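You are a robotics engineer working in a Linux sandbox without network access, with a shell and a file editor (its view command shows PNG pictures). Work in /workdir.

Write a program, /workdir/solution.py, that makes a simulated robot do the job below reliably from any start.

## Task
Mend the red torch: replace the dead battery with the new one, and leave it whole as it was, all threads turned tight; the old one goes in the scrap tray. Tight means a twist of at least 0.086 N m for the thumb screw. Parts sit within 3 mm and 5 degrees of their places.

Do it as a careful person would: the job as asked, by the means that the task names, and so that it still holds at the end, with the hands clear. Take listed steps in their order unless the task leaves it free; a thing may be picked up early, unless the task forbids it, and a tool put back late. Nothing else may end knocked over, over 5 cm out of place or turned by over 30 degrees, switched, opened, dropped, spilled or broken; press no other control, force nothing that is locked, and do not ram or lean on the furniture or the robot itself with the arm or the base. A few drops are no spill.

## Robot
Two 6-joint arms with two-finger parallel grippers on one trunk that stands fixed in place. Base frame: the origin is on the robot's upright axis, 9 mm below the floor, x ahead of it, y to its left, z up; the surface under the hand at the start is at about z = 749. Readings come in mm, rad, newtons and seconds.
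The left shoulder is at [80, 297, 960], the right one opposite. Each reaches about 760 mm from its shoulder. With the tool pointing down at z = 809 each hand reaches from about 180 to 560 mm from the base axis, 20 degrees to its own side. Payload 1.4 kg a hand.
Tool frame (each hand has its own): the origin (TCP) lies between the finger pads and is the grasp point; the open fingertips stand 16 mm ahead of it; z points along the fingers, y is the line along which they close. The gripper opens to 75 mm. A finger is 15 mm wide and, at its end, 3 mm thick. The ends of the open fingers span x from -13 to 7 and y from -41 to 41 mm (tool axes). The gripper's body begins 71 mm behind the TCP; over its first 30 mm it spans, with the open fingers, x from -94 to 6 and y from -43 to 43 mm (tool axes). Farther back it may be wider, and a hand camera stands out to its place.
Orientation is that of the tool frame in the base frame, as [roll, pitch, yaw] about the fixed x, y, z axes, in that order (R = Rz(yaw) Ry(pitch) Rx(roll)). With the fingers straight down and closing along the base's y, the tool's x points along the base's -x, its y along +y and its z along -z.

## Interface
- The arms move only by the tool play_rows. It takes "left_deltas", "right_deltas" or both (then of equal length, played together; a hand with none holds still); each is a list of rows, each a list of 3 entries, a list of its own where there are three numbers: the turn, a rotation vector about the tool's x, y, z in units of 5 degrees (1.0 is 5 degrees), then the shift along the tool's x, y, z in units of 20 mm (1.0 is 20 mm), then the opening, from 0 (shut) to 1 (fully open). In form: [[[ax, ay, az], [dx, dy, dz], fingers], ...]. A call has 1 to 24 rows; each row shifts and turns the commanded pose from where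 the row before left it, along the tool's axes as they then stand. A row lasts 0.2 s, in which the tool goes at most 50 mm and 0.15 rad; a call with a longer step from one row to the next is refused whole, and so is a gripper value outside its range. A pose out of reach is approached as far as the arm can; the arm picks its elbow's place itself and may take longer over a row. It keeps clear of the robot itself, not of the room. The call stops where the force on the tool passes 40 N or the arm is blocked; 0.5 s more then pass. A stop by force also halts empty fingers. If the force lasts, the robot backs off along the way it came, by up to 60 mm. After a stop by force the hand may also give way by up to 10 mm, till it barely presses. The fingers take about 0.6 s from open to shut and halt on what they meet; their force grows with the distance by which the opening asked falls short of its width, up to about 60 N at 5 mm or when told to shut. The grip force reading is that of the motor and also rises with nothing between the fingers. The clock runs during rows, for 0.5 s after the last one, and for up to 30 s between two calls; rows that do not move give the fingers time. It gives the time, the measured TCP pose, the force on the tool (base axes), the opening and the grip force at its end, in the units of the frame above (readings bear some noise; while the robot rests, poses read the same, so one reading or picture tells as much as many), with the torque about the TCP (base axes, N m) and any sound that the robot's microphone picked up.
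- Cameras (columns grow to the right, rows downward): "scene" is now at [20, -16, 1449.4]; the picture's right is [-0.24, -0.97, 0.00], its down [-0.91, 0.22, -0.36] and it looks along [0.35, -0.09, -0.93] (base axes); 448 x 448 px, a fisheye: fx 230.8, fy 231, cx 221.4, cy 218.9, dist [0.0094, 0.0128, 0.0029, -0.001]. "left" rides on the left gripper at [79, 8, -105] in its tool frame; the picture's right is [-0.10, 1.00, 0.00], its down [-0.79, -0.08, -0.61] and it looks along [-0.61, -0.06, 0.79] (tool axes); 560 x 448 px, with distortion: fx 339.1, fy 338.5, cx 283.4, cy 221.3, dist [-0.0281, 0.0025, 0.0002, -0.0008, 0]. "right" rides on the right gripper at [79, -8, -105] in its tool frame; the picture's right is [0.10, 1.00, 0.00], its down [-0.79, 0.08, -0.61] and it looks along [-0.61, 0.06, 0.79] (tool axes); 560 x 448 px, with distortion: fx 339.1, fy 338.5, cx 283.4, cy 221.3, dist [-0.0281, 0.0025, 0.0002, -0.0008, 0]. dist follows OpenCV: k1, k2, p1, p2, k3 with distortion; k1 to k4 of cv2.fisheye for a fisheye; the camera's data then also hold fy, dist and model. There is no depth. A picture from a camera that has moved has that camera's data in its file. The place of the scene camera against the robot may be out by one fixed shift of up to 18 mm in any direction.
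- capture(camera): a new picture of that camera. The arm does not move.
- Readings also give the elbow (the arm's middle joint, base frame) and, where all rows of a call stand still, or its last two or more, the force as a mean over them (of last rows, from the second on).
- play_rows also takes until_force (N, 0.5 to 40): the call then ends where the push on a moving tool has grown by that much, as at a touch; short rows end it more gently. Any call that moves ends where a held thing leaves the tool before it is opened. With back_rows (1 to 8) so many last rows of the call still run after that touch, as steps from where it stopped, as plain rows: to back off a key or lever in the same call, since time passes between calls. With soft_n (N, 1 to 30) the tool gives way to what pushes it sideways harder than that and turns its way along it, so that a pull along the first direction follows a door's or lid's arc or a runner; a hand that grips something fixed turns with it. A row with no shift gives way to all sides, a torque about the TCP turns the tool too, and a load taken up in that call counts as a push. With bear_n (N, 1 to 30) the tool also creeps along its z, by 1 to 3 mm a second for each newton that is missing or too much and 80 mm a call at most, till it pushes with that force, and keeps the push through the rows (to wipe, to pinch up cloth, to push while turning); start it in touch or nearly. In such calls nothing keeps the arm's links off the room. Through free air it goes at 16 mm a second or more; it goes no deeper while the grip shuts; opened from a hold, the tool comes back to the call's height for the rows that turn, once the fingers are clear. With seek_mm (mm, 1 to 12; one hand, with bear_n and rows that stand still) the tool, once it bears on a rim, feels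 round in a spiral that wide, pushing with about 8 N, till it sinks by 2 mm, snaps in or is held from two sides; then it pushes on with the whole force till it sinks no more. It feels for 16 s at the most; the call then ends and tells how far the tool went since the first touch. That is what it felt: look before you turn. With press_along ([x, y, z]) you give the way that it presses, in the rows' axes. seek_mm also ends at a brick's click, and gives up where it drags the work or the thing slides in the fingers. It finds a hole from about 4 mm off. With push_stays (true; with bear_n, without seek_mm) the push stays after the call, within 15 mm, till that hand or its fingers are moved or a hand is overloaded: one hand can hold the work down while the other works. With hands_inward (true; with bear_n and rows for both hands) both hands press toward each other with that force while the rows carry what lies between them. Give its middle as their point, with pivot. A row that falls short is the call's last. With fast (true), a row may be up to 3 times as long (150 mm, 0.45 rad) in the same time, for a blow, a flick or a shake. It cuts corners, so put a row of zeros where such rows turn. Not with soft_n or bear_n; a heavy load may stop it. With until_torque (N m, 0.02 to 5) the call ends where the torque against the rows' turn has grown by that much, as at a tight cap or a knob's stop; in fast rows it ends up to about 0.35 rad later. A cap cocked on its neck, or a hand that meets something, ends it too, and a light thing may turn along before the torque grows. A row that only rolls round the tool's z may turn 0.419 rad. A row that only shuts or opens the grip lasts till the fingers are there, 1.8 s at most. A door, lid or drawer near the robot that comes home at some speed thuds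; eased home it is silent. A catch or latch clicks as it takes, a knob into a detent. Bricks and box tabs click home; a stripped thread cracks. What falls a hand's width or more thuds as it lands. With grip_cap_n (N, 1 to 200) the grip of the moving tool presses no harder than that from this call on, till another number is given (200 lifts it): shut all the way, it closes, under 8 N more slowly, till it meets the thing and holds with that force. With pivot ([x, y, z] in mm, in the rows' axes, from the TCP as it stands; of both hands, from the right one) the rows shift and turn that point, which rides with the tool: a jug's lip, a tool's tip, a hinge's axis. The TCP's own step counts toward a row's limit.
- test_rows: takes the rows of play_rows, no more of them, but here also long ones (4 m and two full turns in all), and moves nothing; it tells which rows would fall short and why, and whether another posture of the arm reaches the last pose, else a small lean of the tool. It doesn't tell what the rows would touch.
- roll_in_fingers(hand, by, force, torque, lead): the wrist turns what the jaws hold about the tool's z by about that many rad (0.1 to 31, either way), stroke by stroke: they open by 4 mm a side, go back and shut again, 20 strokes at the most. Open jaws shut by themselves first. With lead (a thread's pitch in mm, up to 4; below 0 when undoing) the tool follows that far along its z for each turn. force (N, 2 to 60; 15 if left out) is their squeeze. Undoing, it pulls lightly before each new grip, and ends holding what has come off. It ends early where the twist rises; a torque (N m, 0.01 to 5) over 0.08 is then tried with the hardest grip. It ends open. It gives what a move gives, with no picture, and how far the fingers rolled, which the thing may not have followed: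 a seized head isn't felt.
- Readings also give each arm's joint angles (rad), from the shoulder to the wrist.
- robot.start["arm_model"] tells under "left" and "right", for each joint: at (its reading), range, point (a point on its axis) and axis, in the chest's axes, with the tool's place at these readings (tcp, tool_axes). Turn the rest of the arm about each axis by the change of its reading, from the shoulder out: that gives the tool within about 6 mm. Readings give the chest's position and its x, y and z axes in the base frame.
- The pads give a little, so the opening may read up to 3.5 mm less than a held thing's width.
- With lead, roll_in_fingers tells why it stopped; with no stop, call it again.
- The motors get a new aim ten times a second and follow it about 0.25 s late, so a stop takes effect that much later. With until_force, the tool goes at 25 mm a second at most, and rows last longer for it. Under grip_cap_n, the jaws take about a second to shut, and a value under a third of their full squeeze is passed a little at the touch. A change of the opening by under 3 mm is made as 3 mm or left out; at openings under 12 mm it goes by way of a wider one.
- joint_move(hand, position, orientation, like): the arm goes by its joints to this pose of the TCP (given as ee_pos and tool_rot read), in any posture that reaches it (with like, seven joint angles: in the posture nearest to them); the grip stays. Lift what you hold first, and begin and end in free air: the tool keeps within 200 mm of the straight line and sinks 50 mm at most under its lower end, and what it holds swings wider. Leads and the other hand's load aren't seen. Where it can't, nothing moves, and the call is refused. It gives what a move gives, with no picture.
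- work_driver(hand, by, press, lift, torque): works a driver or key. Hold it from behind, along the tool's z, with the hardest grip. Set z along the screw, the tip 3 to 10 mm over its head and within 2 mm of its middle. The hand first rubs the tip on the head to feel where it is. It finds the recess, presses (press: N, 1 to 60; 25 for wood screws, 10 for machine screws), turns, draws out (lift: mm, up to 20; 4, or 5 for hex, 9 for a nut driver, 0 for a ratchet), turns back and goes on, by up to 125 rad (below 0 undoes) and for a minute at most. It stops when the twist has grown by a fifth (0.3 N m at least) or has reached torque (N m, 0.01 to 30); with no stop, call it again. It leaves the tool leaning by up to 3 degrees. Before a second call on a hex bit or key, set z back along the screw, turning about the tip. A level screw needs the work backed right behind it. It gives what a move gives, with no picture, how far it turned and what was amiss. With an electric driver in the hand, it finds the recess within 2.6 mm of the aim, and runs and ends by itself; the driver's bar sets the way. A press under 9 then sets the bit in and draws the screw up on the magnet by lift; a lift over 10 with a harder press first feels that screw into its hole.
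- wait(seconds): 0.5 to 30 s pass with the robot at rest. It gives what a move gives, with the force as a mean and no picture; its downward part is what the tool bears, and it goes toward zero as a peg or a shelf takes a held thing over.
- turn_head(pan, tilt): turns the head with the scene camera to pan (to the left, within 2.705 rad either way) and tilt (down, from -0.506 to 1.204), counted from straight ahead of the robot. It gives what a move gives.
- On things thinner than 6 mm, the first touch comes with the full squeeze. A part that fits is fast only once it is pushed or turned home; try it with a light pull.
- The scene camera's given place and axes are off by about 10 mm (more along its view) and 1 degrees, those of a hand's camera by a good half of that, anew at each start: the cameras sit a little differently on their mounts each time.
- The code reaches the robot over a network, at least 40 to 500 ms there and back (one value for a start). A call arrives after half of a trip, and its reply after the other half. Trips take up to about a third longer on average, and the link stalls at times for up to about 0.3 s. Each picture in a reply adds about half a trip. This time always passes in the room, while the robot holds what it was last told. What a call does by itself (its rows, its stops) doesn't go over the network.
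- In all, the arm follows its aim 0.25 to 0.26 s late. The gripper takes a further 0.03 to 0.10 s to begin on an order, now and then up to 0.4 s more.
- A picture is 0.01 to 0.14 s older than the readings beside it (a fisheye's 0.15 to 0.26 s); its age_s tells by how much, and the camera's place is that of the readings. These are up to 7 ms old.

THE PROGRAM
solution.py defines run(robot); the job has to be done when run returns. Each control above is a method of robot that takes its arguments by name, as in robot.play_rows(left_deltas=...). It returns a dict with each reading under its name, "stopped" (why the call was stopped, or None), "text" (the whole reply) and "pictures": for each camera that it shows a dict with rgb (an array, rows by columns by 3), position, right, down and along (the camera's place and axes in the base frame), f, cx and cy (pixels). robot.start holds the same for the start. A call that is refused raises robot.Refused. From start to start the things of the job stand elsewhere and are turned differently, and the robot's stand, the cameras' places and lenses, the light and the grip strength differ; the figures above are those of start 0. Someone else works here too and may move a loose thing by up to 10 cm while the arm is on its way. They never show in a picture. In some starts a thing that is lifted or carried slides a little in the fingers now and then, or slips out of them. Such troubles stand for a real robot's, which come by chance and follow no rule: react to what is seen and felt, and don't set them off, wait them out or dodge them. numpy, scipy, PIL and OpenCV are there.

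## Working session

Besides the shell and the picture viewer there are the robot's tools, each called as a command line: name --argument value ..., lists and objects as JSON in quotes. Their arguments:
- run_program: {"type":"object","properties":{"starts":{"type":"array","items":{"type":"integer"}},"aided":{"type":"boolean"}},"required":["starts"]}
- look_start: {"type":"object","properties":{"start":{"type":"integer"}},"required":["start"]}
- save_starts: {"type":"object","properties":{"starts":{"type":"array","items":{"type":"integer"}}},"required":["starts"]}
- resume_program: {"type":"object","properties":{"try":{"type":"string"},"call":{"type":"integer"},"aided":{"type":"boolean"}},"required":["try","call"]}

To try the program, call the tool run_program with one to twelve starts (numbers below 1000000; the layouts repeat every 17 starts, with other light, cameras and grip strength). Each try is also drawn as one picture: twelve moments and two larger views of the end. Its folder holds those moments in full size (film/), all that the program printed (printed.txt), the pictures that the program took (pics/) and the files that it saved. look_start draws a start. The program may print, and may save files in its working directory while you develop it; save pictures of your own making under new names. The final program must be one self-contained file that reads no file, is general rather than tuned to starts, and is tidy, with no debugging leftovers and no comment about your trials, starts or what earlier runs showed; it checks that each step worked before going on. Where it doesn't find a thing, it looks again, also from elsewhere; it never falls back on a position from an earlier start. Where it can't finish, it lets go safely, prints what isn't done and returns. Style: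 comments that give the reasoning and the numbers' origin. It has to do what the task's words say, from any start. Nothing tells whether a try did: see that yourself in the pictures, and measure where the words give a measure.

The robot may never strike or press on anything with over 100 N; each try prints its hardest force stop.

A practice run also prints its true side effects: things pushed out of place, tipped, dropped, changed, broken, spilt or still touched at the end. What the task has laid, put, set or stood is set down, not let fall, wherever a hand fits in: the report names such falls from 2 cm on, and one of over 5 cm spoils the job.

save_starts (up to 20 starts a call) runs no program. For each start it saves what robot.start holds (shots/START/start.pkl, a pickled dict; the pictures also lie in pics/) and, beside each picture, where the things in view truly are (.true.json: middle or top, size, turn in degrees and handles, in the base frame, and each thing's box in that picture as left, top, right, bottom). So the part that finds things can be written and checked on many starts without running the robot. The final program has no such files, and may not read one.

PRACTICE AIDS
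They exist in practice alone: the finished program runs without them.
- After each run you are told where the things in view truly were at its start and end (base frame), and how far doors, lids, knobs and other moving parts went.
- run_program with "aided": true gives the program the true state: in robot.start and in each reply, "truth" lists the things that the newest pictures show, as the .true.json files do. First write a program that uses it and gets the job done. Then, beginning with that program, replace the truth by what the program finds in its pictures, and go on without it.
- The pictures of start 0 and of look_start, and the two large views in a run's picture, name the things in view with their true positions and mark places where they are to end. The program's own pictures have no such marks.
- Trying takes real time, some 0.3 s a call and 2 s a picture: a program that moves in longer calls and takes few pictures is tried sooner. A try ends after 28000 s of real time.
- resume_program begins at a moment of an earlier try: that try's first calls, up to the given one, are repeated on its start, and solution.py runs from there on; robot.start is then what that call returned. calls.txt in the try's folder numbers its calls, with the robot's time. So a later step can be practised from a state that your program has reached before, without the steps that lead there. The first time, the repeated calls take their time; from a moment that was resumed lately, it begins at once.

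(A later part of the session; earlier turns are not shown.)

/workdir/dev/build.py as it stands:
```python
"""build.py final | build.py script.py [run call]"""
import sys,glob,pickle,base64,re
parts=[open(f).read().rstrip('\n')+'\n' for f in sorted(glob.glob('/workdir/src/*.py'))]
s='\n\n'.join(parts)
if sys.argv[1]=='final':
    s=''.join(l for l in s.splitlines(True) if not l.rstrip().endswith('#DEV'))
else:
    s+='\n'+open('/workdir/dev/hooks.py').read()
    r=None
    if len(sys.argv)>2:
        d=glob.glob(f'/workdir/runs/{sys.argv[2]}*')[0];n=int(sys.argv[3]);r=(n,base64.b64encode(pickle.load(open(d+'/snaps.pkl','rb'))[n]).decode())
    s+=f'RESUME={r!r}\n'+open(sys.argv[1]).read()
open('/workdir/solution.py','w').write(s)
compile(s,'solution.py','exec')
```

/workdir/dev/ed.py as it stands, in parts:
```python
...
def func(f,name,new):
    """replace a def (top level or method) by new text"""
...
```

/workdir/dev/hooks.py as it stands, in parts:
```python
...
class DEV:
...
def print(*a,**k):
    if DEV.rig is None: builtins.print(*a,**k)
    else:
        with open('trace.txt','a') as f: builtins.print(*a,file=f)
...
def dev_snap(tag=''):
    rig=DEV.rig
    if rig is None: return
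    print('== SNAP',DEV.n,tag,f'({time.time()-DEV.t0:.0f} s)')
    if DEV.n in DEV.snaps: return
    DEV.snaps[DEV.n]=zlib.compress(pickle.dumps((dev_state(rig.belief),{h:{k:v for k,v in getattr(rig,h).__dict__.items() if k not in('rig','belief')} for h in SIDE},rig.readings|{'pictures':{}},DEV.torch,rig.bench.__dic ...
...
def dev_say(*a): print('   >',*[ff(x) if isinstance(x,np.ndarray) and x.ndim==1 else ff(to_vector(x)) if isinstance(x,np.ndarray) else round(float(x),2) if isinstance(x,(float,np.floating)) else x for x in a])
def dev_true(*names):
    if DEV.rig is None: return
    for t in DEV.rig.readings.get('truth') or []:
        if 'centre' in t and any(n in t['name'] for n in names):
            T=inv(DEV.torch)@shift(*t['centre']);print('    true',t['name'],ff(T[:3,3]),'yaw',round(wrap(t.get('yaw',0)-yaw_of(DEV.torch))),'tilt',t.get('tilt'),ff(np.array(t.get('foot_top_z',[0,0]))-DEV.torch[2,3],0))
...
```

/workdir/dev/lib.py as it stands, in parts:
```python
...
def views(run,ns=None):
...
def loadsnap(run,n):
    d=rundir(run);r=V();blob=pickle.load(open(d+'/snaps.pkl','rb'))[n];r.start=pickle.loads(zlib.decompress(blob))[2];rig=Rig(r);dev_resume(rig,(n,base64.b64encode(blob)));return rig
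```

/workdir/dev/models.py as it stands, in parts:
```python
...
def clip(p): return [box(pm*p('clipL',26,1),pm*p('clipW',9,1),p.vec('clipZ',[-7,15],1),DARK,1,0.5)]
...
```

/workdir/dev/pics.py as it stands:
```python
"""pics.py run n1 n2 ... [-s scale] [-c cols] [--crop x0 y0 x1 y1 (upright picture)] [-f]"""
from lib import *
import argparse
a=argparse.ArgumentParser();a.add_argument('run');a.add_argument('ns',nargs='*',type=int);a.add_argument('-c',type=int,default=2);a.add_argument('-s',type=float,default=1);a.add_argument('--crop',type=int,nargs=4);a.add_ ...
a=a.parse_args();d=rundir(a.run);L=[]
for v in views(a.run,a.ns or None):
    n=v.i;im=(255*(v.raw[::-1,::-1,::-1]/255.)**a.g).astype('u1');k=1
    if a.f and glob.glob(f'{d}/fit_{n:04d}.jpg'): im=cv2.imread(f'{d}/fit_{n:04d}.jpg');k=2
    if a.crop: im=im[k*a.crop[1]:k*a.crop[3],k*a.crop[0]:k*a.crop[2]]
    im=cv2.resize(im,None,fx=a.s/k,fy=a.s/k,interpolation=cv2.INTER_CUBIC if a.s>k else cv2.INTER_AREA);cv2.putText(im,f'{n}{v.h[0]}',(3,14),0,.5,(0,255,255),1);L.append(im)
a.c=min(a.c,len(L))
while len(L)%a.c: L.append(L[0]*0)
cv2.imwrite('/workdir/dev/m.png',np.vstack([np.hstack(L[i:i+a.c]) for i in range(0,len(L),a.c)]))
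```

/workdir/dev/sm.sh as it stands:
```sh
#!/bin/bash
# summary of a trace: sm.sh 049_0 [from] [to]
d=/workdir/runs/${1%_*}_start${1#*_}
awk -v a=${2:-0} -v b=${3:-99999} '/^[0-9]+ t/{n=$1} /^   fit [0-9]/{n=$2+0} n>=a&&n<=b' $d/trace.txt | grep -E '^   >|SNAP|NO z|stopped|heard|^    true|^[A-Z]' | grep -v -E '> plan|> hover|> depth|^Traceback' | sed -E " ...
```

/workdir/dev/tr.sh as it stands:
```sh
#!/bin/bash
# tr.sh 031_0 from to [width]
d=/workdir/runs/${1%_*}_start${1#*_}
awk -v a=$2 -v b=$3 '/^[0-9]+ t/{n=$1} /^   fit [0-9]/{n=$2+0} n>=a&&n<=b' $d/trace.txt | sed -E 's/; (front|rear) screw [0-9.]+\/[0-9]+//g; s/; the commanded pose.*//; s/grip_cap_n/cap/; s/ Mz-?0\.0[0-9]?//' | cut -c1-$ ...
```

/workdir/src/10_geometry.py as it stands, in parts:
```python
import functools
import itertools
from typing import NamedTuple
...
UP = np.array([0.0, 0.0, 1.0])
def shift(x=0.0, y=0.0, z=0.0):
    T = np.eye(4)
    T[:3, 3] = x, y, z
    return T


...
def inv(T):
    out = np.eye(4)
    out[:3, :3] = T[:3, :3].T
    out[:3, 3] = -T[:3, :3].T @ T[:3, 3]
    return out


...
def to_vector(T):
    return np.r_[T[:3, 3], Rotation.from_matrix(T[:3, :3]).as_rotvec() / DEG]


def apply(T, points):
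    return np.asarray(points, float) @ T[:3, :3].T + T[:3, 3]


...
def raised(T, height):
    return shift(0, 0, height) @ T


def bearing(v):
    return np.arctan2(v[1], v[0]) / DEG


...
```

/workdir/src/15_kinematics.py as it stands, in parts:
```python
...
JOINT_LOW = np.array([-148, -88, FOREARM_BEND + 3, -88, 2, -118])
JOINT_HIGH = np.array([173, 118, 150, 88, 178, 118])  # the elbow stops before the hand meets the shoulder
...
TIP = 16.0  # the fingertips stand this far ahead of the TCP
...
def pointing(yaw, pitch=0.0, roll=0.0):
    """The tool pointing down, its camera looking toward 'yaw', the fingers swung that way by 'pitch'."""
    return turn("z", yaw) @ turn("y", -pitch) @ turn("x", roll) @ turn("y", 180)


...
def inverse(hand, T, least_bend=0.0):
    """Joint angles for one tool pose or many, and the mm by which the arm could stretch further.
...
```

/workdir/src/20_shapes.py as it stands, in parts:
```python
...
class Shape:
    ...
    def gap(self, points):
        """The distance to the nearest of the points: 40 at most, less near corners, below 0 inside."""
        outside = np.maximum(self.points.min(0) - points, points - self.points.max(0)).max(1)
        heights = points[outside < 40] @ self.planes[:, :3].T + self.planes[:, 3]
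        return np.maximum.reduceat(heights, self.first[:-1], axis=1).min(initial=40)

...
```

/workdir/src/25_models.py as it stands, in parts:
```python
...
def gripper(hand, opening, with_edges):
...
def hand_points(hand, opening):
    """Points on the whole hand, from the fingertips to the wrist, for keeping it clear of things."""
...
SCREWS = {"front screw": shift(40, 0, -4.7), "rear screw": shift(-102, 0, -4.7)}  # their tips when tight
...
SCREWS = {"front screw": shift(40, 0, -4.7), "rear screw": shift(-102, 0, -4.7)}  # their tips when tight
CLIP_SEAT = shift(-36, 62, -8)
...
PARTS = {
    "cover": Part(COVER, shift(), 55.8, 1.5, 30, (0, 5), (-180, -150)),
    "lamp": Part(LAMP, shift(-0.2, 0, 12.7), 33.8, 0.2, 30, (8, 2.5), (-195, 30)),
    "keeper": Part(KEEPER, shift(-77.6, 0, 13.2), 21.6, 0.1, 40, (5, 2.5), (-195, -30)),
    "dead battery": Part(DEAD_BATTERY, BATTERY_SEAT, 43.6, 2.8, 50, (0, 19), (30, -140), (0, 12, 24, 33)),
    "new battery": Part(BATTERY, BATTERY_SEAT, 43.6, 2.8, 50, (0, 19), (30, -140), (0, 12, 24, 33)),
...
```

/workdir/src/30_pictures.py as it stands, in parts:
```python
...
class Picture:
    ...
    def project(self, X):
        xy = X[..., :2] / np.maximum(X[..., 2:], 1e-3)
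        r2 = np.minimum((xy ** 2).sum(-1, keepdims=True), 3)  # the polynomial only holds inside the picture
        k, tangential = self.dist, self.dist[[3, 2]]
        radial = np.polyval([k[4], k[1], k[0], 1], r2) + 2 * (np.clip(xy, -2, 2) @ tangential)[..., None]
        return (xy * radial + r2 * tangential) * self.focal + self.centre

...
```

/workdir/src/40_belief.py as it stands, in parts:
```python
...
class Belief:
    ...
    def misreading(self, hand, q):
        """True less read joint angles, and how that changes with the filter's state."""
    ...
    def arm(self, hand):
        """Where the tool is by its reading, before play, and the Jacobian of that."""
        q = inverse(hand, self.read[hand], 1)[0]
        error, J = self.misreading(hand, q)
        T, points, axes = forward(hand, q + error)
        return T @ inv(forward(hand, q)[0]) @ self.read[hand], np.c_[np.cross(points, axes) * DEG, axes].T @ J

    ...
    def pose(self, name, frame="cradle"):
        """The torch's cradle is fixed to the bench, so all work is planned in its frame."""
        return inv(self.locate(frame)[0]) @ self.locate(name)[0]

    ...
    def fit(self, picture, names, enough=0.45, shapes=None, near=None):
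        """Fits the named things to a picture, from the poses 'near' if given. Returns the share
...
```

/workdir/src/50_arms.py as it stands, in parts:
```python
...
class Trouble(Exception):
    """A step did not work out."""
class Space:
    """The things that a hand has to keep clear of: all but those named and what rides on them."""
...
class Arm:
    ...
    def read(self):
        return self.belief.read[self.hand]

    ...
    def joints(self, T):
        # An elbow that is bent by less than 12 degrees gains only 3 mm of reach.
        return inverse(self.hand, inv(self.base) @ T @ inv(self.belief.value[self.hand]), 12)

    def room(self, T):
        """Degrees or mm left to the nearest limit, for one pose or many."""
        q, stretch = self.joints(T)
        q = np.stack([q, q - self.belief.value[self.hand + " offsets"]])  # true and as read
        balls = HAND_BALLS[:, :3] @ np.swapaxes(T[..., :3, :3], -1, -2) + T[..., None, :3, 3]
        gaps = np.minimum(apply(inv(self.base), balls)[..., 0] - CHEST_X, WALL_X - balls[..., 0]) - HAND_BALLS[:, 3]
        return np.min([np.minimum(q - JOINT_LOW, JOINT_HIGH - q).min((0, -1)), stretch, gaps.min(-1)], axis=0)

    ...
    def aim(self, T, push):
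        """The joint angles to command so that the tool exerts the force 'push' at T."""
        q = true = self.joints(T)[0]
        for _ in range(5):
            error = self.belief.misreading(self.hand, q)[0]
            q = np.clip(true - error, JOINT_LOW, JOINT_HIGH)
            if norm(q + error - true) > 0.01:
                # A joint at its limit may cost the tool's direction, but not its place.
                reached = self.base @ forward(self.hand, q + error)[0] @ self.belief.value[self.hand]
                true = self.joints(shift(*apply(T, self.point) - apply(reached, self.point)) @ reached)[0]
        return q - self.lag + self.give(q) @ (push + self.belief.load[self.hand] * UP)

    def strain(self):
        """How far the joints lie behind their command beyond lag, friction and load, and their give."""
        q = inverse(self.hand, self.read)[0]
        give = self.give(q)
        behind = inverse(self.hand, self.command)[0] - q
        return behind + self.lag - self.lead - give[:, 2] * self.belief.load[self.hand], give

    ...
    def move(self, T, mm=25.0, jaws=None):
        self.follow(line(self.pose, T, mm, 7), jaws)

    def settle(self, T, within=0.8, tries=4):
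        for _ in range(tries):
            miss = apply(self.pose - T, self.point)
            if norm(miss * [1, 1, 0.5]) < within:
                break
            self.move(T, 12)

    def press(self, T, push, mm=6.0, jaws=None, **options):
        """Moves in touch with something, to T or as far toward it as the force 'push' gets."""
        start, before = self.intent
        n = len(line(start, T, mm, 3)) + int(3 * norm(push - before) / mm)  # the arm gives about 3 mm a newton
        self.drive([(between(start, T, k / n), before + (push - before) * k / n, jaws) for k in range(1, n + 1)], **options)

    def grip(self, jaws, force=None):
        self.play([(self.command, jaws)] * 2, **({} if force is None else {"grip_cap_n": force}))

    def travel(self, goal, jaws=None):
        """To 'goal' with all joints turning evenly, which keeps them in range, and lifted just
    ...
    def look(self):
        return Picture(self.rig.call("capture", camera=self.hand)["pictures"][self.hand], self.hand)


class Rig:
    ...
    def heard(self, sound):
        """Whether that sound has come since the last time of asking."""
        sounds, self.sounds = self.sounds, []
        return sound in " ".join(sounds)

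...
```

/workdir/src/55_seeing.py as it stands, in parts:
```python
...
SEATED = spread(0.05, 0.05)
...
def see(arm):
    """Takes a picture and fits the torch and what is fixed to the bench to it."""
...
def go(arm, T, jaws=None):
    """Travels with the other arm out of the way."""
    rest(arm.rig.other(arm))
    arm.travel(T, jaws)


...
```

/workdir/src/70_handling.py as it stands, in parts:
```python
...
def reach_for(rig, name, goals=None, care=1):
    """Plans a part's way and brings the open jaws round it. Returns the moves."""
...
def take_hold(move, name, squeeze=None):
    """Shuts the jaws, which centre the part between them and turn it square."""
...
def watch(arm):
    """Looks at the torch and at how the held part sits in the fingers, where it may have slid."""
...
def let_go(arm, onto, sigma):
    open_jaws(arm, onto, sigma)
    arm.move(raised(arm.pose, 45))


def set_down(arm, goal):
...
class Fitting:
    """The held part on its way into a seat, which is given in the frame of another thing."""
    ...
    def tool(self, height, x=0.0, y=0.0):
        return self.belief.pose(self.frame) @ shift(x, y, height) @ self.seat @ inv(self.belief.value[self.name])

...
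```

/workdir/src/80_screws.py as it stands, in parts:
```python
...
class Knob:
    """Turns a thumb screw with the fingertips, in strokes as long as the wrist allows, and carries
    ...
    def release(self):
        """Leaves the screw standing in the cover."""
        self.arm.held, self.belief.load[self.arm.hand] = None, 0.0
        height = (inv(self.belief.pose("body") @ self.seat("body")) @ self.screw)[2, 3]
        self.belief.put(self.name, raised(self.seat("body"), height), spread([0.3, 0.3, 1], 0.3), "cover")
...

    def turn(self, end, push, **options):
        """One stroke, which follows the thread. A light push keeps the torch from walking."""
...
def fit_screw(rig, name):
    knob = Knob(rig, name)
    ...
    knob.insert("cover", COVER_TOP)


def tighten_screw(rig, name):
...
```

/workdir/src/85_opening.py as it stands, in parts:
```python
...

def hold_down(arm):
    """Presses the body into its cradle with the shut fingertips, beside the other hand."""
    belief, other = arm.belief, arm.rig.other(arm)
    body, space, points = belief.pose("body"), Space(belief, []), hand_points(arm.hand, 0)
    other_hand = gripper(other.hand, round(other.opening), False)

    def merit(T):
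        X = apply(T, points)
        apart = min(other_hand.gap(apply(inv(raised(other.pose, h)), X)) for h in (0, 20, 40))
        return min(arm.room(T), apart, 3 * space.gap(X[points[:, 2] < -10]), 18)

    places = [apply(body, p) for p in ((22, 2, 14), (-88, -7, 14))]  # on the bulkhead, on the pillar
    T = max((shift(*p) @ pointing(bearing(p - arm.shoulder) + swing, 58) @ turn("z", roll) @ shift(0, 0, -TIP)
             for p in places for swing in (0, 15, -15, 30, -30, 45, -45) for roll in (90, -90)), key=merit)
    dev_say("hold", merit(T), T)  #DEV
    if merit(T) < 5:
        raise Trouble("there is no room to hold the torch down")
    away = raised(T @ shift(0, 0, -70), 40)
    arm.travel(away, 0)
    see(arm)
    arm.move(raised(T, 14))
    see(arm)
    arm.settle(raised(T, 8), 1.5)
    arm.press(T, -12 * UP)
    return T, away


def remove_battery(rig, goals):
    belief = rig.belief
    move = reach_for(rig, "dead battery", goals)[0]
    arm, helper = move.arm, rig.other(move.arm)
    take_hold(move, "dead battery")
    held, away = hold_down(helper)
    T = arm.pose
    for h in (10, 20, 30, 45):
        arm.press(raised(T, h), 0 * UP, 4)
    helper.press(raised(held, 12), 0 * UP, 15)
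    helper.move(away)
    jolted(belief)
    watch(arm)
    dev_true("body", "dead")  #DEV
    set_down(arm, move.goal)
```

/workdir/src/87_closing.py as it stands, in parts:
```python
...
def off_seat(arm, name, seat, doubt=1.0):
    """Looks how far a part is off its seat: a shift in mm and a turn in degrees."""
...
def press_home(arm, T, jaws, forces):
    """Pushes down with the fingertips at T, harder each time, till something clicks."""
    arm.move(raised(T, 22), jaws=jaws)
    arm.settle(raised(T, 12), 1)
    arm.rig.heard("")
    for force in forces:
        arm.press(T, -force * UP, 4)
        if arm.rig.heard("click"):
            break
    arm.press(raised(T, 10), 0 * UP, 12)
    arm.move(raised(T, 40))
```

```bash
cd /workdir; grep -n "plan lamp" runs/051_start4/trace.txt runs/049_start4/trace.txt; dev/tr.sh 049_4 226 238 200; cat dev/lib.py | head -60
```

```text
runs/051_start4/trace.txt:98:   > plan lamp ('left', (0, 8, 0), (0, 0), 20, '3 1 0')
runs/049_start4/trace.txt:286:   > plan lamp ('left', (0, 8, 0), (0, 0), 15, '-320 70 30')
226 t384 L1  tip[12.1 0.5 54.1] r[0.6 7.9 -0.4] push[-0.1 0.0 0.4] o65.7 g0 
227 t387 L2 cap=30 tip[12.7 0.1 57.1] r[0.8 8.2 -0.7] push[0.0 0.3 -0.6] o33.1 g26 
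228 t389 L7  tip[12.3 -0.0 82.5] r[1.0 8.4 -0.8] push[-0.4 -0.0 0.1] o33.1 g26 
   fit 229l 0.98 z1.4 cradle 0.96/117 [0.0 -0.7 0.0 -0.1 -0.0 0.1]; block 0.00/0; body 0.98/217
   fit 229l 0.98 z2.4 lamp 0.98/128 [0.8 0.1 1.9 0.1 -0.2 -0.3]
    true side lamp 4.5 0.4 85.0 yaw 0 tilt 0 80 90
    true torch body 4.2 14.6 37.0 yaw 0 tilt 0 1 73
230 t395 L24  tip[-312.5 70.5 43.3] r[30.2 8.1 -0.5] push[-0.5 -0.0 2.0] o33.1 g26 
231 t396 L1  tip[-312.5 70.3 43.2] r[30.2 8.0 -0.5] push[-0.5 -0.0 2.0] o33.1 g26 
   fit 232l 0.72 z3.2 cradle 0.66/99 [-1.4 1.3 -3.0 0.2 0.4 0.0]; block 0.78/35; body 0.82/33
   fit 232l 1.00 z0.7 lamp 1.00/172 [0.1 0.0 0.1 -0.0 -0.3 -0.1]
233 t398 L2  tip[-313.7 72.9 13.3] r[30.1 7.6 -0.1] push[-0.2 -0.1 1.1] o33.1 g26 
234 t399 L3  tip[-315.1 72.4 2.9] r[30.5 7.3 -0.1] push[0.4 0.4 -4.3] o33.1 g26 
235 t400 L1  tip[-315.2 72.9 3.6] r[30.5 7.1 -0.1] push[0.2 0.1 -1.1] o33.1 g25 
236 t402 L2  tip[-315.5 72.2 2.4] r[30.5 7.0 -0.1] push[0.1 0.1 0.2] o47.2 g0 
237 t403 L2  tip[-317.5 72.0 46.9] r[30.6 6.8 -0.1] push[0.1 -0.0 0.5] o47.2 g0 
   fit 238l 0.79 z2.4 cradle 0.72/78 [-0.7 1.2 -2.0 0.2 0.3 0.0]; block 0.88/61; body 0.82/19
   fit 238l 0.87 z4.5 lamp 0.87/178 [2.7 -1.2 -1.2 -0.0 5.6 -0.1]
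== SNAP 238 lamp (446 s)
   > plan keeper ('left', (0, 0, 0), (0, 0), 28, '-100 -90 -30')
"""development: the program's own code, and the pictures of a run with the belief at that time"""
import sys,glob,json,pickle,zlib,cv2,numpy as np
for f in sorted(glob.glob('/workdir/src/*.py')): exec(compile(open(f).read(),f,'exec'))
exec(open('/workdir/dev/hooks.py').read());DEV.draw=False;DEV.out='/tmp'
def rundir(run):
    r,_,s=run.partition('_');return sorted(glob.glob(f'/workdir/runs/{r}_start{s or "*"}'))[0]
class V: pass
def views(run,ns=None):
    out=[];d0=rundir(run);L=[(k,o) for n,k,o in pickle.load(open(d0+'/log.pkl','rb')) if n=='capture']
    files={}
    if not os.path.exists(d0+'/keys.pkl'):
        for f in glob.glob(d0+'/pics/*.png'): files[cv2.imread(f)[200,200:208,::-1].tobytes()]=f
        try: pickle.dump(files,open(d0+'/keys.pkl','wb'))
        except Exception: pass
    else: files=pickle.load(open(d0+'/keys.pkl','rb'))
    for k,o in L:
        if ns is None or o['n'] in ns:
            v=V();v.h=k['camera'];d=dict(o['pictures'][v.h]);d['rgb']=cv2.imread(files[d['key']])[...,::-1]
            v.pic=Picture(d,v.h);v.raw=d['rgb'];v.i=o['n'];v.run=run;v.truth=o.get('truth')
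            v.b=Belief();dev_restore(v.b,zlib.decompress(o['belief']));out.append(v)
    return out
def truth(s):
    T={}
    for c in ('scene','left','right'):
        for t in json.load(open(f'/workdir/shots/{s}/pics/000_{c}.true.json'))['things']:
            if 'centre' in t: T[t['name']]=t
    return T
def torchframe(s):
    t=truth(s)['case cover'];return shift(*t['centre'][:2],t['foot_top_z'][0])@turn('z',t['yaw'])@shift(0,-14.5,-40)
BAT=[(267,1,-66),(221,39,-113),(196,71,39),(97,123,-6),(213,32,98),(248,114,179),(163,147,-16),(222,-7,-36),(-1,133,39),(248,20,131),(232,173,-61),(173,90,110),(218,79,148),(220,128,46),(254,42,-172),(223,-13,-17),(144,142,159)]
def fake(s):
    r=V();r.start=pickle.load(open(f'/workdir/shots/{s}/start.pkl','rb'));rig=Rig(r);b=rig.belief;T=torchframe(s);t=truth(s)['scrap tray']
    add(b,'cradle',CRADLE,T,LYING,None);add(b,'body',BODY,shift(0,0,SPLIT),LYING)
    for n in list(PARTS)[:4]: add(b,n,PARTS[n].shape,PARTS[n].seat,LYING,'body')
    add(b,'clip',CLIP,CLIP_SEAT,LYING,'cover')
    for n in SCREWS: add(b,n,SCREW,SCREWS[n],LYING,'cover')
    add(b,'tray',TRAY,inv(T)@shift(*t['centre'][:2],T[2,3])@turn('z',t['yaw']),LYING)
    add(b,'new battery',BATTERY,shift(*BAT[s][:2])@turn('z',BAT[s][2]),LYING)
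    g=rig.bench.grid;rig.bench.votes=1.*((g[...,1]>-235)&(g[...,0]>-340)&~((abs(g[...,0]+209)<45)&(abs(g[...,1]-95)<20)))
    return rig
def loadsnap(run,n):
    d=rundir(run);r=V();blob=pickle.load(open(d+'/snaps.pkl','rb'))[n];r.start=pickle.loads(zlib.decompress(blob))[2];rig=Rig(r);dev_resume(rig,(n,base64.b64encode(blob)));return rig
```

```bash
cd /workdir/dev; cat > /tmp/t.py <<'E'
exec(open('/workdir/dev/lib.py').read())
rig=loadsnap('051_4',399)
v=views('051_4',[408])[0]
rig.belief.__dict__.update(v.b.__dict__);b=rig.belief;a=rig.left
print(to_vector(b.pose('lamp')),to_vector(b.pose('body')),to_vector(b.value['lamp']))
f=Fitting(a,'body',PARTS['lamp'].seat)
T=f.tool(16);print(apply(T,TIP*UP),a.room(T),a.joints(T))
q=a.aim(T,0*UP);print(q,inverse('left',a.read))
for k in ('offsets','sag','trim'): print(k,b.value['left '+k])
true=a.joints(T)[0];q=true
for i in range(8):
    e=b.misreading('left',q)[0];q=np.clip(true-e,JOINT_LOW,JOINT_HIGH);print(q,e)
E
python3 /tmp/t.py
```

```text
[-7.73 -2.03 68.16 -0.52  0.44 -0.05] [ 3.78  0.38 39.92 -0.2  -0.   -0.04] [  13.45   -0.05   16.86   -0.12 -176.36   -0.  ]
[16.94  0.51 70.33] -9.715597663177391 (array([ 31.94,  71.62,  25.76,  79.24,  88.63, -13.74]), np.float64(-9.715597663177391))
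[ 30.82  67.09  33.79  74.51  85.94 -13.66] (array([ 30.8 ,  67.5 ,  33.21,  75.09,  85.7 , -13.68]), np.float64(7.411334142437852))
offsets [ 0.24 -0.31  0.73  0.29  2.66 -0.96]
sag [ 0.    0.09  0.01  0.44 -0.25 -0.  ]
trim [ 1.72 -9.5   4.52  0.    0.    0.  ]
[ 31.2   66.64  35.    73.59  85.94 -13.28] [ 0.75  4.98 -9.24  5.65  2.69 -0.46]
[ 30.9   67.43  33.65  74.2   85.91 -13.57] [ 1.04  4.19 -7.89  5.04  2.72 -0.16]
[ 30.9   67.17  34.17  73.93  85.91 -13.57] [ 1.04  4.45 -8.41  5.32  2.72 -0.16]
[ 30.9   67.29  33.94  74.05  85.91 -13.58] [ 1.04  4.33 -8.18  5.2   2.72 -0.16]
[ 30.9   67.24  34.04  73.99  85.91 -13.57] [ 1.04  4.39 -8.28  5.25  2.72 -0.16]
[ 30.9   67.26  34.    74.02  85.91 -13.57] [ 1.04  4.36 -8.24  5.23  2.72 -0.16]
[ 30.9   67.25  34.02  74.01  85.91 -13.57] [ 1.04  4.37 -8.26  5.24  2.72 -0.16]
[ 30.9   67.25  34.01  74.01  85.91 -13.57] [ 1.04  4.37 -8.25  5.23  2.72 -0.16]
```

```bash
cd /workdir; cat > /tmp/e.py <<'E'
from dev.ed import *
sub('10','import functools\n','import contextlib\nimport functools\n')
sub('50','''        q = true = self.joints(T)[0]
        for _ in range(5):''','''        # Where the arm is too short the tool leans: each degree brings the wrist about 4 mm nearer.
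        point = apply(T, self.point)
        pivot = shift(*point) @ turn("z", bearing(point - self.shoulder))
        T = pivot @ turn("y", np.clip(self.joints(T)[1] / 4, -8, 0)) @ inv(pivot) @ T
        q = true = self.joints(T)[0]
        for _ in range(5):''')
func('85','hold_down','''
@contextlib.contextmanager
def held_down(arm, spots, force):
    """Presses the torch into its cradle with the shut fingertips, beside the other hand, on one
    of the spots (in the torch's frame, the best first)."""
    belief, other = arm.belief, arm.rig.other(arm)
    space, points = Space(belief, []), hand_points(arm.hand, 0)
    other_hand = gripper(other.hand, round(other.opening), False)

    def merit(T):
        X = apply(T, points)
        apart = min(other_hand.gap(apply(inv(raised(other.pose, h)), X)) for h in (-15, 0, 20, 40))
        return min(arm.room(T), apart, 3 * space.gap(X[points[:, 2] < -10]), 15)

    T = max((shift(*p) @ pointing(bearing(p - arm.shoulder) + swing, 58) @ turn("z", roll) @ shift(0, 0, -TIP)
             for p in apply(belief.pose("body"), spots) for swing in (0, 15, -15, 30, -30, 45, -45) for roll in (90, -90)),
            key=merit)
    dev_say("hold", merit(T), T)  #DEV
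    if merit(T) < 5:
        raise Trouble("there is no room to hold the torch down")
    away = raised(T @ shift(0, 0, -70), 40)
    arm.travel(away, 0)
    try:
        see(arm)
        arm.move(raised(T, 14))
        see(arm)
        arm.settle(raised(T, 8), 1.5)
        arm.press(T, -force * UP)
        yield
    finally:
        arm.press(raised(T, 12), 0 * UP, 15)
        arm.move(away)
''')
sub('85','''    held, away = hold_down(helper)
    T = arm.pose
    for h in (10, 20, 30, 45):
        arm.press(raised(T, h), 0 * UP, 4)
    helper.press(raised(held, 12), 0 * UP, 15)
    helper.move(away)
''','''    with held_down(helper, [(22, 2, 14), (-91, -5, 14)], 15):  # on the bulkhead or on the pillar
        T = arm.pose
        for h in (10, 20, 30, 45):
            arm.press(raised(T, h), 0 * UP, 4)
''')
sub('87','heard("click")','heard("snap")')
E
python3 /tmp/e.py 2>&1 || PYTHONPATH=. python3 /tmp/e.py
cat > dev/x.py <<'E'
def fetch(rig,n):
    b=rig.belief
    while 1:
        m=reach_for(rig,n,[b.pose('body')@PARTS[n].seat],8);take_hold(m[0],n)
        if len(m)==1: return Fitting(m[0].arm,'body',PARTS[n].seat)
        set_down(m[0].arm,m[0].goal)
def hover(f,h):
    a=f.arm;go(a,f.tool(h+18));watch(a);a.settle(f.tool(h+2));watch(a);a.settle(f.tool(h),.6)
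def main(rig,b,L,R):
    for n in ('lamp','cover'):
        f=Fitting(L,'body',PARTS[n].seat) if L.held else fetch(rig,n);a=f.arm;dev_snap('have '+n);hover(f,30 if n=='cover' else 16)
        for h in (20,12,8,4,0,-4,-8)[n!='cover':]: a.press(f.tool(h),0*UP,3);dev_say(h,f.height)
        T=a.pose;let_go(a,'body',SEATED);off_seat(a,n,PARTS[n].seat);dev_true('body',n);dev_snap(n+' laid')
    off_seat(a,'clip',CLIP_SEAT,2);dev_true('clip')
    p=apply(b.pose('body'),[-36,62,13])
    T=max((shift(*p)@pointing(y,l)@shift(0,0,-TIP) for l in range(0,40,4) for y in (0,-20,20,-40,40)),key=lambda T:min(a.room(T),20))
    a.travel(raised(T,30),6)
    with held_down(rig.other(a),[(x,-8,29) for x in (-40,-70,0,30,-100)],12):
        dev_snap('held')
        press_home(a,T,6,(6,10,14,18,24,30))
    a.grip(50);off_seat(a,'clip',CLIP_SEAT,2);dev_true('clip','body','cover');dev_snap('clip')
    for n in SCREWS: fit_screw(rig,n);dev_true('screw');dev_snap(n+' in')
    for n in SCREWS: tighten_screw(rig,n);dev_true('screw');dev_snap(n+' tight')
E
python3 dev/build.py dev/x.py 051_start4 399
```

```text
(no output)
```

resume_program --try "runs/051_start4" --call 399 --aided true

```text
start 4: the program ran to its end; ended at 1067 s after 254 calls; force stops 0; side effects: wt screw0 is still touched; picture: runs/052_start4/film.png
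truly, at the start (base frame, mm): new battery middle [650.0, -77.0, 757.0], turned 52.0 degrees; case cover middle [490.0, 64.0, 802.0], turned -46.0 degrees; grip clip middle [500.0, 123.0, 785.0], turned -46.0 degrees; thumb screw middle [409.0, 127.0, 801.0], turned -46.0 degrees; thumb screw middle [507.0, 25.0, 801.0], turned -46.0 degrees; scrap tray top [525.0, -174.0, 746.0], turned -46.0 degrees; torch body middle [490.0, 64.0, 779.0], turned -46.0 degrees; scrap tray middle [525.0, -174.0, 755.0], turned -46.0 degrees; brown mailer right lid wing middle [213.0, 455.0, 744.0], turned to 0.0 degrees (shut 90.0, open 0.0)
truly, at the end (base frame, mm): case cover middle [491.0, 65.0, 802.0], turned -46.0 degrees; grip clip middle [500.0, 123.0, 785.0], turned -46.0 degrees; thumb screw middle [410.0, 128.0, 801.0], turned -147.0 degrees; thumb screw middle [508.0, 25.0, 801.0], turned -50.0 degrees; dead battery middle [523.0, -177.0, 761.0], turned -46.0 degrees; scrap tray top [525.0, -174.0, 746.0], turned -46.0 degrees; torch body middle [491.0, 64.0, 779.0], turned -46.0 degrees; brown mailer right inner wall middle [156.0, 277.0, 744.0], turned to -0.0 degrees (shut 90.0, open 0.0); scrap tray middle [525.0, -174.0, 755.0], turned -46.0 degrees; brown mailer right back ear middle [159.0, 392.0, 744.0], turned to 0.0 degrees (shut 90.0, open 0.0); leaflet middle [793.0, 205.0, 875.0], turned -42.0 degrees; brown mailer right lid wing middle [213.0, 455.0, 744.0], turned to 0.0 degrees (shut 90.0, open 0.0)
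truly, parts that move: brown mailer right lid wing turns from 90 (shut) to 0 (open) degrees: 0 at the start, 0 to 0 on the way, 0 at the end; brown mailer lid turns from 90 (shut) to 0 (open) degrees: -0 at the start, -0 to -0 on the way, -0 at the end; brown mailer back wall turns from 90 (shut) to 0 (open) degrees: -0 at the start, -0 to -0 on the way, -0 at the end; brown mailer tuck flap turns from 90 (shut) to 0 (open) degrees: -0 at the start, -0 to -0 on the way, -0 at the end; brown mailer left lid wing turns from 90 (shut) to 0 (open) degrees: 0 at the start, 0 to 0 on the way, 0 at the end; brown mailer left back ear turns from 90 (shut) to 0 (open) degrees: 0 at the start, 0 to 0 on the way, 0 at the end; brown mailer left outer wall turns from 90 (shut) to 0 (open) degrees: -0 at the start, -0 to -0 on the way, -0 at the end; brown mailer left front ear turns from 90 (shut) to 0 (open) degrees: -0 at the start, -0 to -0 on the way, -0 at the end
```

```bash
cd /workdir; W=140 dev/sm.sh 052_4; tail -12 runs/052_start4/trace.txt | cut -c1-400
```

```text
# 399 have lamp|12 10.26|8 8.15|4 3.61|0 1.04|-4 1.17|-8 0.65|off seat lamp -0.1 0.2 0.1 0.3 -0.4 0.0|T side lamp 3.8 1.1 58.0 yaw 0 tilt 0 53 62|T torch body 3.5 15.3 37.0 yaw 0 tilt 0 1 73|# 422 lamp laid|# 431 have cover|20 23.16|12 8.93|8 6.13|4 4.02|0 3.62|-4 3.44|-8 3.33|off seat cover -0.9 0.1 0.4 -0.5 0.3 -0.4|T case cover 3.5 15.3 60.0 yaw 0 tilt 0 40 79|T torch body 3.5 15.3 37.0 yaw 0 tilt 0 1 73|# 453 cover laid|off seat clip 0.5 0.1 -0.2 -0.9 0.0 -0.7|T grip clip -31.9 62.0 45.0 yaw 0 tilt 0 34 56|hold 15 -36.4 -21.4 77.4 0.9 157.2 87.1|# 461 held|467 push[-0.4 -0.0 -12.7] 'heard': 'snap'}|off seat clip -1.0 0.5 2.4 0.2 0.4 -0.1|T case cover 3.5 15.3 60.0 yaw 0 tilt 0 40 79|T grip clip -32.7 62.7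 43.0 yaw 0 tilt 0 32 54|T torch body 3.5 15.3 37.0 yaw 0 tilt 0 1 73|# 473 clip|front screw left 32 -54.25 81.75|NO 482l 0.50 front screw|NO 482l 0.56 front screw|down 26.18|T thumb screw 43.4 0.4 62.0 yaw 3 tilt 0 40 85|# 496 front screw in|rear screw left 0 -97.26 130.74|down 24.61|T thumb screw -98.1 0.8 62.0 yaw -89 tilt 0 40 85|# 517 rear screw in|front screw left 32 -54.16 81.84|twist 0.04|twist 0.04|twist 0.06|twist 0.01|twist 0.0|twist 0.1|twist 0.01|twist 0.02|twist 0.0|twist 0.01|twist 0.01|twist 0.11|twist 0.02|603 push[-25.9 -20.8 6.5] 'stopped': 'stopped in row 3 (left hand): the torque grew by the amount asked|the left arm stopped in row 3 (left hand): the torque grew by the amount asked|T thumb screw 43.4 0.4 59.0 yaw -4 tilt 0 36 81|# 603 front screw tight|rear screw left 0 -97.39 130.61|twist 0.05|twist 0.03|twist 0.01|twist 0.05|twist 0.04|twist 0.03|twist 0.06|653 push[0.4 -0.1 -2.9] 'stopped': 'stopped in row 10 (left hand): the torque grew by the amount asked|the left arm stopped in row 10 (left hand): the torque grew by the amount asked|T thumb screw -101.6 1.4 59.0 yaw -101 tilt 1 36 81|# 653 rear screw tight|# 653 end|
   > twist 0.06
648 t1056 L3  tip[-100.0 1.7 73.2] r[-97.5 0.1 0.1] push[-0.1 0.1 -0.0] Mz0.01 o33.5 g0 
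649 t1059 L10 fast=True tip[-98.8 -0.7 71.8] r[130.4 0.4 0.0] push[0.0 -0.1 0.7] Mz-0.06 o33.5 g0 
   fit 650l 0.82 z1.8 cradle 0.92/121 [0.1 -0.9 0.1 -0.1 0.1 -0.2]; block 0.91/72; body 0.68/92; cover 0.70/206; clip 0.98/110; rear screw 1.00/26
   fit 650l 0.96 z0.6 rear screw 0.96/48 [0.1 -0.0 0.2 0.2 0.1 0.0]
651 t1061 L1  tip[-99.5 -0.3 71.5] r[130.6 -0.1 -0.1] push[-0.4 0.1 0.7] Mz0.04 o33.5 g0 
652 t1063 L2 grip_cap_n=30 tip[-99.9 -0.9 72.9] r[130.4 -0.0 0.0] push[0.1 -0.0 -0.2] Mz-0.01 o16.6 g26 
653 t1067 L10 fast=True until_torque=0.1 tip[-102.1 2.3 73.1] r[-94.9 -0.1 -0.0] push[0.4 -0.1 -2.9] Mz-0.01 o16.6 g26 {'stopped': 'stopped in row 10 (left hand): the torque grew by the amount asked; the commanded pose is now the measured one'}
   > the left arm stopped in row 10 (left hand): the torque grew by the amount asked; the commanded pose is now the measured one -94.87
    true thumb screw -101.6 1.4 59.0 yaw -101 tilt 1 36 81
== SNAP 653 rear screw tight (582 s)
== SNAP 653 end (582 s)
```

```bash
cd /workdir; dev/tr.sh 052_4 585 603 190 | grep -v fit; cat > dev/x.py <<'E'
def main(rig,b,L,R):
    for n in ('rear screw','front screw'):
        k=Knob(rig,n);a=k.arm
        if a.held: k.yaw=-95.;k.screw=b.pose('body')@SCREWS[n]
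        k.grip(k.high-20,60);dev_true('screw')
        for i in range(14):
            k.turn(k.yaw-6,2.5);dev_say('twist',a.twist,a.strain()[0])
        a.look();dev_true('screw','body')
        k.release();a.move(raised(a.pose,40))
E
python3 dev/build.py dev/x.py 052_start4 653
```

```text
585 t937 L3  tip[43.8 -1.2 71.9] r[-53.7 32.0 -0.5] push[0.2 0.2 0.2] o33.5 g0 
586 t939 L6 fast=True tip[44.2 1.4 73.0] r[81.9 32.0 0.1] push[0.2 0.1 -0.1] o33.5 g0 
588 t941 L2 cap=30 tip[44.5 2.1 72.1] r[82.0 32.1 -0.0] push[-0.1 -0.2 0.4] o16.8 g31 
589 t945 L6 fast=True until_torque=0.1 tip[45.1 -1.3 69.8] r[-53.8 31.7 0.0] push[-0.7 -0.1 -1.5] o16.8 g32 
   > twist 0.11
590 t947 L3  tip[44.5 -1.4 72.7] r[-53.7 32.0 -0.4] push[0.3 0.2 -0.1] o33.8 g0 
591 t949 L6 fast=True tip[43.6 2.6 73.0] r[81.9 31.8 0.2] push[0.2 0.1 -0.1] o33.8 g0 
593 t950 L1  tip[45.2 2.4 72.9] r[81.7 32.1 -0.3] push[-0.4 -0.1 0.1] o33.8 g0 
594 t953 L2 cap=30 tip[45.1 2.6 72.7] r[81.6 32.2 -0.2] push[-0.2 -0.2 0.1] o16.6 g26 
595 t956 L6 fast=True until_torque=0.1 tip[45.5 -1.2 70.7] r[-53.9 31.7 -0.4] push[0.3 0.1 -2.2] o16.6 g26 
   > twist 0.02
596 t958 L3  tip[45.9 -1.3 71.9] r[-53.4 32.3 -0.7] push[0.4 0.5 -0.0] o33.5 g0 
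597 t960 L6 fast=True tip[44.1 1.5 72.6] r[81.9 32.0 0.3] push[0.4 0.1 -0.2] o33.5 g0 
599 t962 L1  tip[46.6 2.5 75.6] r[82.0 32.1 -0.2] push[0.5 0.3 -1.0] o33.5 g0 
600 t963 L1  tip[45.7 1.6 73.5] r[82.0 32.0 -0.1] push[0.3 0.2 -0.4] o33.5 g0 
601 t964 L1  tip[45.3 2.8 72.8] r[82.2 32.1 -0.3] push[-0.2 -0.1 -0.0] o33.5 g0 
602 t966 L2 cap=30 tip[44.2 2.2 73.0] r[81.7 31.9 0.0] push[-0.0 0.1 -0.2] o16.6 g26 
603 t968 L6 fast=True until_torque=0.1 tip[43.0 1.3 72.2] r[31.2 32.1 0.0] push[-25.9 -20.8 6.5] o16.6 g26 {'stopped': 'stopped in row 3 (left hand): the torque grew by the amount asked
   > the left arm stopped in row 3 (left hand): the torque grew by the amount asked
    true thumb screw 43.4 0.4 59.0 yaw -4 tilt 0 36 81
== SNAP 603 front screw tight (448 s)
   > rear screw left 0 -97.39 130.61
```

resume_program --try "runs/052_start4" --call 653 --aided true

```text
start 4: the program ran to its end; ended at 1097 s after 26 calls; force stops 0; side effects: none; picture: runs/053_start4/film.png
truly, at the start (base frame, mm): new battery middle [650.0, -77.0, 757.0], turned 52.0 degrees; case cover middle [490.0, 64.0, 802.0], turned -46.0 degrees; grip clip middle [500.0, 123.0, 785.0], turned -46.0 degrees; thumb screw middle [409.0, 127.0, 801.0], turned -46.0 degrees; thumb screw middle [507.0, 25.0, 801.0], turned -46.0 degrees; scrap tray top [525.0, -174.0, 746.0], turned -46.0 degrees; torch body middle [490.0, 64.0, 779.0], turned -46.0 degrees; scrap tray middle [525.0, -174.0, 755.0], turned -46.0 degrees; brown mailer right lid wing middle [213.0, 455.0, 744.0], turned to 0.0 degrees (shut 90.0, open 0.0)
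truly, at the end (base frame, mm): case cover middle [490.0, 64.0, 802.0], turned -46.0 degrees; grip clip middle [500.0, 122.0, 785.0], turned -46.0 degrees; thumb screw middle [410.0, 127.0, 801.0], turned -178.0 degrees; thumb screw middle [507.0, 24.0, 801.0], turned -50.0 degrees; dead battery middle [523.0, -177.0, 761.0], turned -46.0 degrees; scrap tray top [525.0, -174.0, 746.0], turned -46.0 degrees; torch body middle [490.0, 63.0, 779.0], turned -47.0 degrees; scrap tray middle [525.0, -174.0, 755.0], turned -46.0 degrees; leaflet middle [793.0, 205.0, 875.0], turned -42.0 degrees; brown mailer right lid wing middle [213.0, 455.0, 744.0], turned to 0.0 degrees (shut 90.0, open 0.0)
truly, parts that move: brown mailer right lid wing turns from 90 (shut) to 0 (open) degrees: 0 at the start, 0 to 0 on the way, 0 at the end; brown mailer lid turns from 90 (shut) to 0 (open) degrees: -0 at the start, -0 to -0 on the way, -0 at the end; brown mailer back wall turns from 90 (shut) to 0 (open) degrees: -0 at the start, -0 to -0 on the way, -0 at the end; brown mailer tuck flap turns from 90 (shut) to 0 (open) degrees: -0 at the start, -0 to -0 on the way, -0 at the end; brown mailer left lid wing turns from 90 (shut) to 0 (open) degrees: 0 at the start, 0 to 0 on the way, 0 at the end
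FAILED Trouble("the front screw isn't where it was")
```

```bash
cd /workdir; grep -v "^   fit" runs/053_start4/trace.txt | sed 's/fast=True//' | cut -c1-150 | head -50; grep "fit 679" runs/053_start4/trace.txt | cut -c1-220;  cd dev; python3 pics.py 053_4 679 -f
```

```text
   > rear screw left 0 -97.18 130.82
654 t1069 L3  tip[-99.3 2.1 73.4] r[-95.3 -0.1 -0.1] push[0.2 0.1 -0.7] Mz-0.01 o33.7 g0 
655 t1072 L9  tip[-99.4 0.5 71.8] r[110.8 -0.0 -0.2] push[-0.2 -0.0 0.2] Mz-0.04 o33.7 g0 
657 t1073 L1  tip[-101.3 1.4 72.0] r[110.8 -0.0 -0.1] push[0.0 -0.0 -0.1] Mz0.03 o33.7 g0 
658 t1074 L1  tip[-102.7 0.3 71.4] r[110.5 -0.0 0.1] push[0.0 0.0 0.1] Mz-0.02 o33.7 g0 
659 t1075 L1  tip[-100.7 0.2 72.2] r[110.9 0.1 -0.2] push[-0.1 -0.1 0.1] Mz0.02 o33.7 g0 
660 t1077 L2 grip_cap_n=60 tip[-101.1 0.3 72.2] r[110.8 -0.0 -0.2] push[-0.1 0.0 -0.1] Mz-0.01 o16.4 g54 
    true thumb screw -100.9 0.7 59.0 yaw -102 tilt 0 36 81
661 t1078 L1  tip[-101.3 0.1 71.7] r[105.8 0.3 0.3] push[0.1 -0.1 -2.3] Mz0.12 o16.4 g53 
   > twist 0.2 -0.1 0.6 0.5 -0.3 0.4 -1.1
662 t1079 L1  tip[-101.4 0.2 71.5] r[101.0 0.1 0.4] push[0.1 0.0 -2.3] Mz0.21 o16.4 g53 
   > twist 0.22 -0.0 0.5 0.6 -0.5 0.6 -1.2
663 t1080 L1  tip[-101.3 0.2 71.5] r[96.3 -0.2 0.3] push[0.0 0.2 -2.4] Mz0.19 o16.4 g53 
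   > twist 0.21 0.1 0.4 0.7 -0.6 0.8 -1.2
664 t1081 L1  tip[-101.0 0.3 71.4] r[91.8 -0.2 0.5] push[0.1 0.2 -2.4] Mz0.28 o16.4 g53 
   > twist 0.25 0.1 0.2 1.0 -0.8 0.7 -1.4
665 t1082 L1  tip[-100.8 0.4 71.7] r[87.7 -0.1 0.0] push[-0.3 0.2 -2.2] Mz0.27 o16.4 g53 
   > twist 0.31 0.1 0.6 0.3 -0.2 0.8 -1.8
666 t1083 L1  tip[-101.1 0.5 71.5] r[83.6 -0.3 0.2] push[-0.1 0.3 -2.3] Mz0.23 o16.4 g53 
   > twist 0.31 0.2 0.4 0.6 -0.5 0.8 -1.8
667 t1084 L1  tip[-100.9 0.4 71.4] r[79.5 -0.2 0.1] push[-0.2 0.3 -2.3] Mz0.25 o16.2 g53 
   > twist 0.3 0.2 0.4 0.6 -0.5 0.7 -1.7
668 t1085 L1  tip[-101.0 0.4 71.4] r[74.9 -0.1 0.1] push[-0.1 0.2 -2.2] Mz0.2 o16.5 g53 
   > twist 0.24 0.1 0.4 0.7 -0.5 0.6 -1.3
669 t1086 L1  tip[-100.8 0.8 71.3] r[70.3 -0.0 -0.0] push[-0.2 0.2 -2.2] Mz0.13 o16.2 g53 
   > twist 0.23 0.1 0.5 0.5 -0.3 0.6 -1.3
670 t1087 L1  tip[-101.0 0.5 71.3] r[65.6 0.1 -0.1] push[-0.3 0.2 -2.1] Mz0.13 o16.4 g53 
   > twist 0.21 0.1 0.6 0.3 -0.1 0.6 -1.2
671 t1088 L1  tip[-101.1 0.3 71.3] r[61.1 -0.3 0.1] push[-0.0 0.3 -2.3] Mz0.22 o16.4 g53 
   > twist 0.24 0.2 0.3 0.8 -0.8 0.6 -1.3
672 t1089 L1  tip[-101.0 0.3 71.2] r[57.0 -0.0 -0.1] push[-0.3 0.3 -2.1] Mz0.34 o16.4 g53 
   > twist 0.31 0.2 0.6 0.3 -0.3 0.6 -1.8
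673 t1090 L1  tip[-100.4 0.4 71.5] r[52.8 0.1 -0.2] push[-0.3 0.3 -2.2] Mz0.19 o16.2 g53 
   > twist 0.28 0.2 0.5 0.5 -0.3 0.6 -1.6
674 t1091 L1  tip[-100.7 0.1 71.3] r[48.5 -0.1 -0.2] push[-0.2 0.4 -2.2] Mz0.22 o16.5 g53 
   > twist 0.27 0.2 0.4 0.6 -0.5 0.6 -1.6
    true thumb screw -100.9 0.7 59.0 yaw -132 tilt 0 36 81
    true thumb screw 40.6 -1.1 59.0 yaw -4 tilt 0 36 81
    true torch body 0.7 13.8 37.0 yaw -1 tilt 0 1 73
676 t1093 L3  tip[-102.8 -0.7 71.8] r[48.4 -0.1 0.0] push[0.0 0.1 0.1] Mz-0.01 o34.5 g0 
677 t1094 L2  tip[-103.5 -0.9 113.2] r[48.1 -0.1 0.0] push[0.1 -0.1 -0.6] Mz0.0 o34.5 g0 
   > front screw left 32 -54.08 81.92
678 t1097 L9  tip[-93.0 10.1 133.5] r[62.1 31.9 -0.3] push[-0.2 0.1 0.2] Mz-0.03 o40.6 g0 
Traceback (most recent call last):
  File "solution.py", line 1910, in run
    main(rig,rig.belief,rig.left,rig.right)
    ~~~~^^^^^^^^^^^^^^^^^^^^^^^^^^^^^^^^^^^
  File "solution.py", line 1918, in main
    k.grip(k.high-20,60);dev_true('screw')
    ~~~~~~^^^^^^^^^^^^^^
```

View /workdir/dev/m.png

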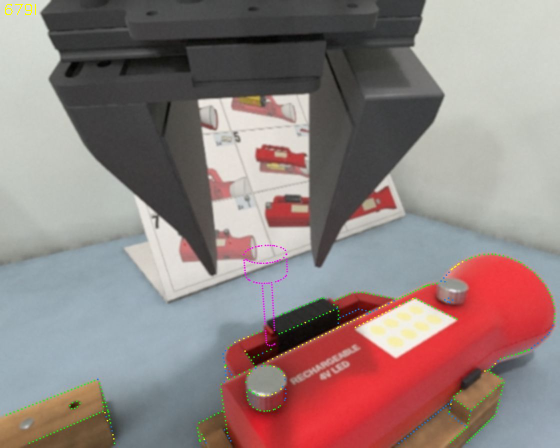

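```bash
cd /workdir/dev; grep -n "> hold" ../runs/049_start8/trace.txt; dev=1; cat > /tmp/t.py <<'E'
exec(open('/workdir/dev/lib.py').read())
ims=[]
for run,rng in (('049_8',range(227,250)),('049_4',range(260,282))):
  for v in views(run,rng):
    if v.h!='right': continue
    b=v.b;DEV.verbose=False;b.fit(v.pic,['cradle','body']);T=b.pose('body',v.pic.camera);s=6
    im=cv2.resize(v.raw[...,::-1],None,fx=s,fy=s,interpolation=cv2.INTER_CUBIC)
    for x,y in ((20.3,10),(20.3,-10),(-88.9,0)):
        for z in (12.5,17.5,22.5,27.5):
            u=(v.pic.project(apply(T,np.array([[x,y,z]])))[0]+.5)*s;cv2.circle(im,tuple(u.astype(int)),2,(0,255,0),-1)
    for p in ((20,0,18),(-89,0,18)):
        u=((v.pic.project(apply(T,np.array([p])))[0]+.5)*s).astype(int)
        c=im[max(u[1]-150,0):u[1]+150,max(u[0]-150,0):u[0]+150]
        if c.shape[:2]==(300,300): ims.append(c)
print(len(ims));ims=(ims+[ims[0]*0]*8)[:8]
cv2.imwrite('m.png',np.vstack([np.hstack(ims[:4]),np.hstack(ims[4:])]))
E
python3 /tmp/t.py
```

```text
312:   > hold 18 24.7 -11.1 62.3 6.8 -155.2 -86.0
4
```

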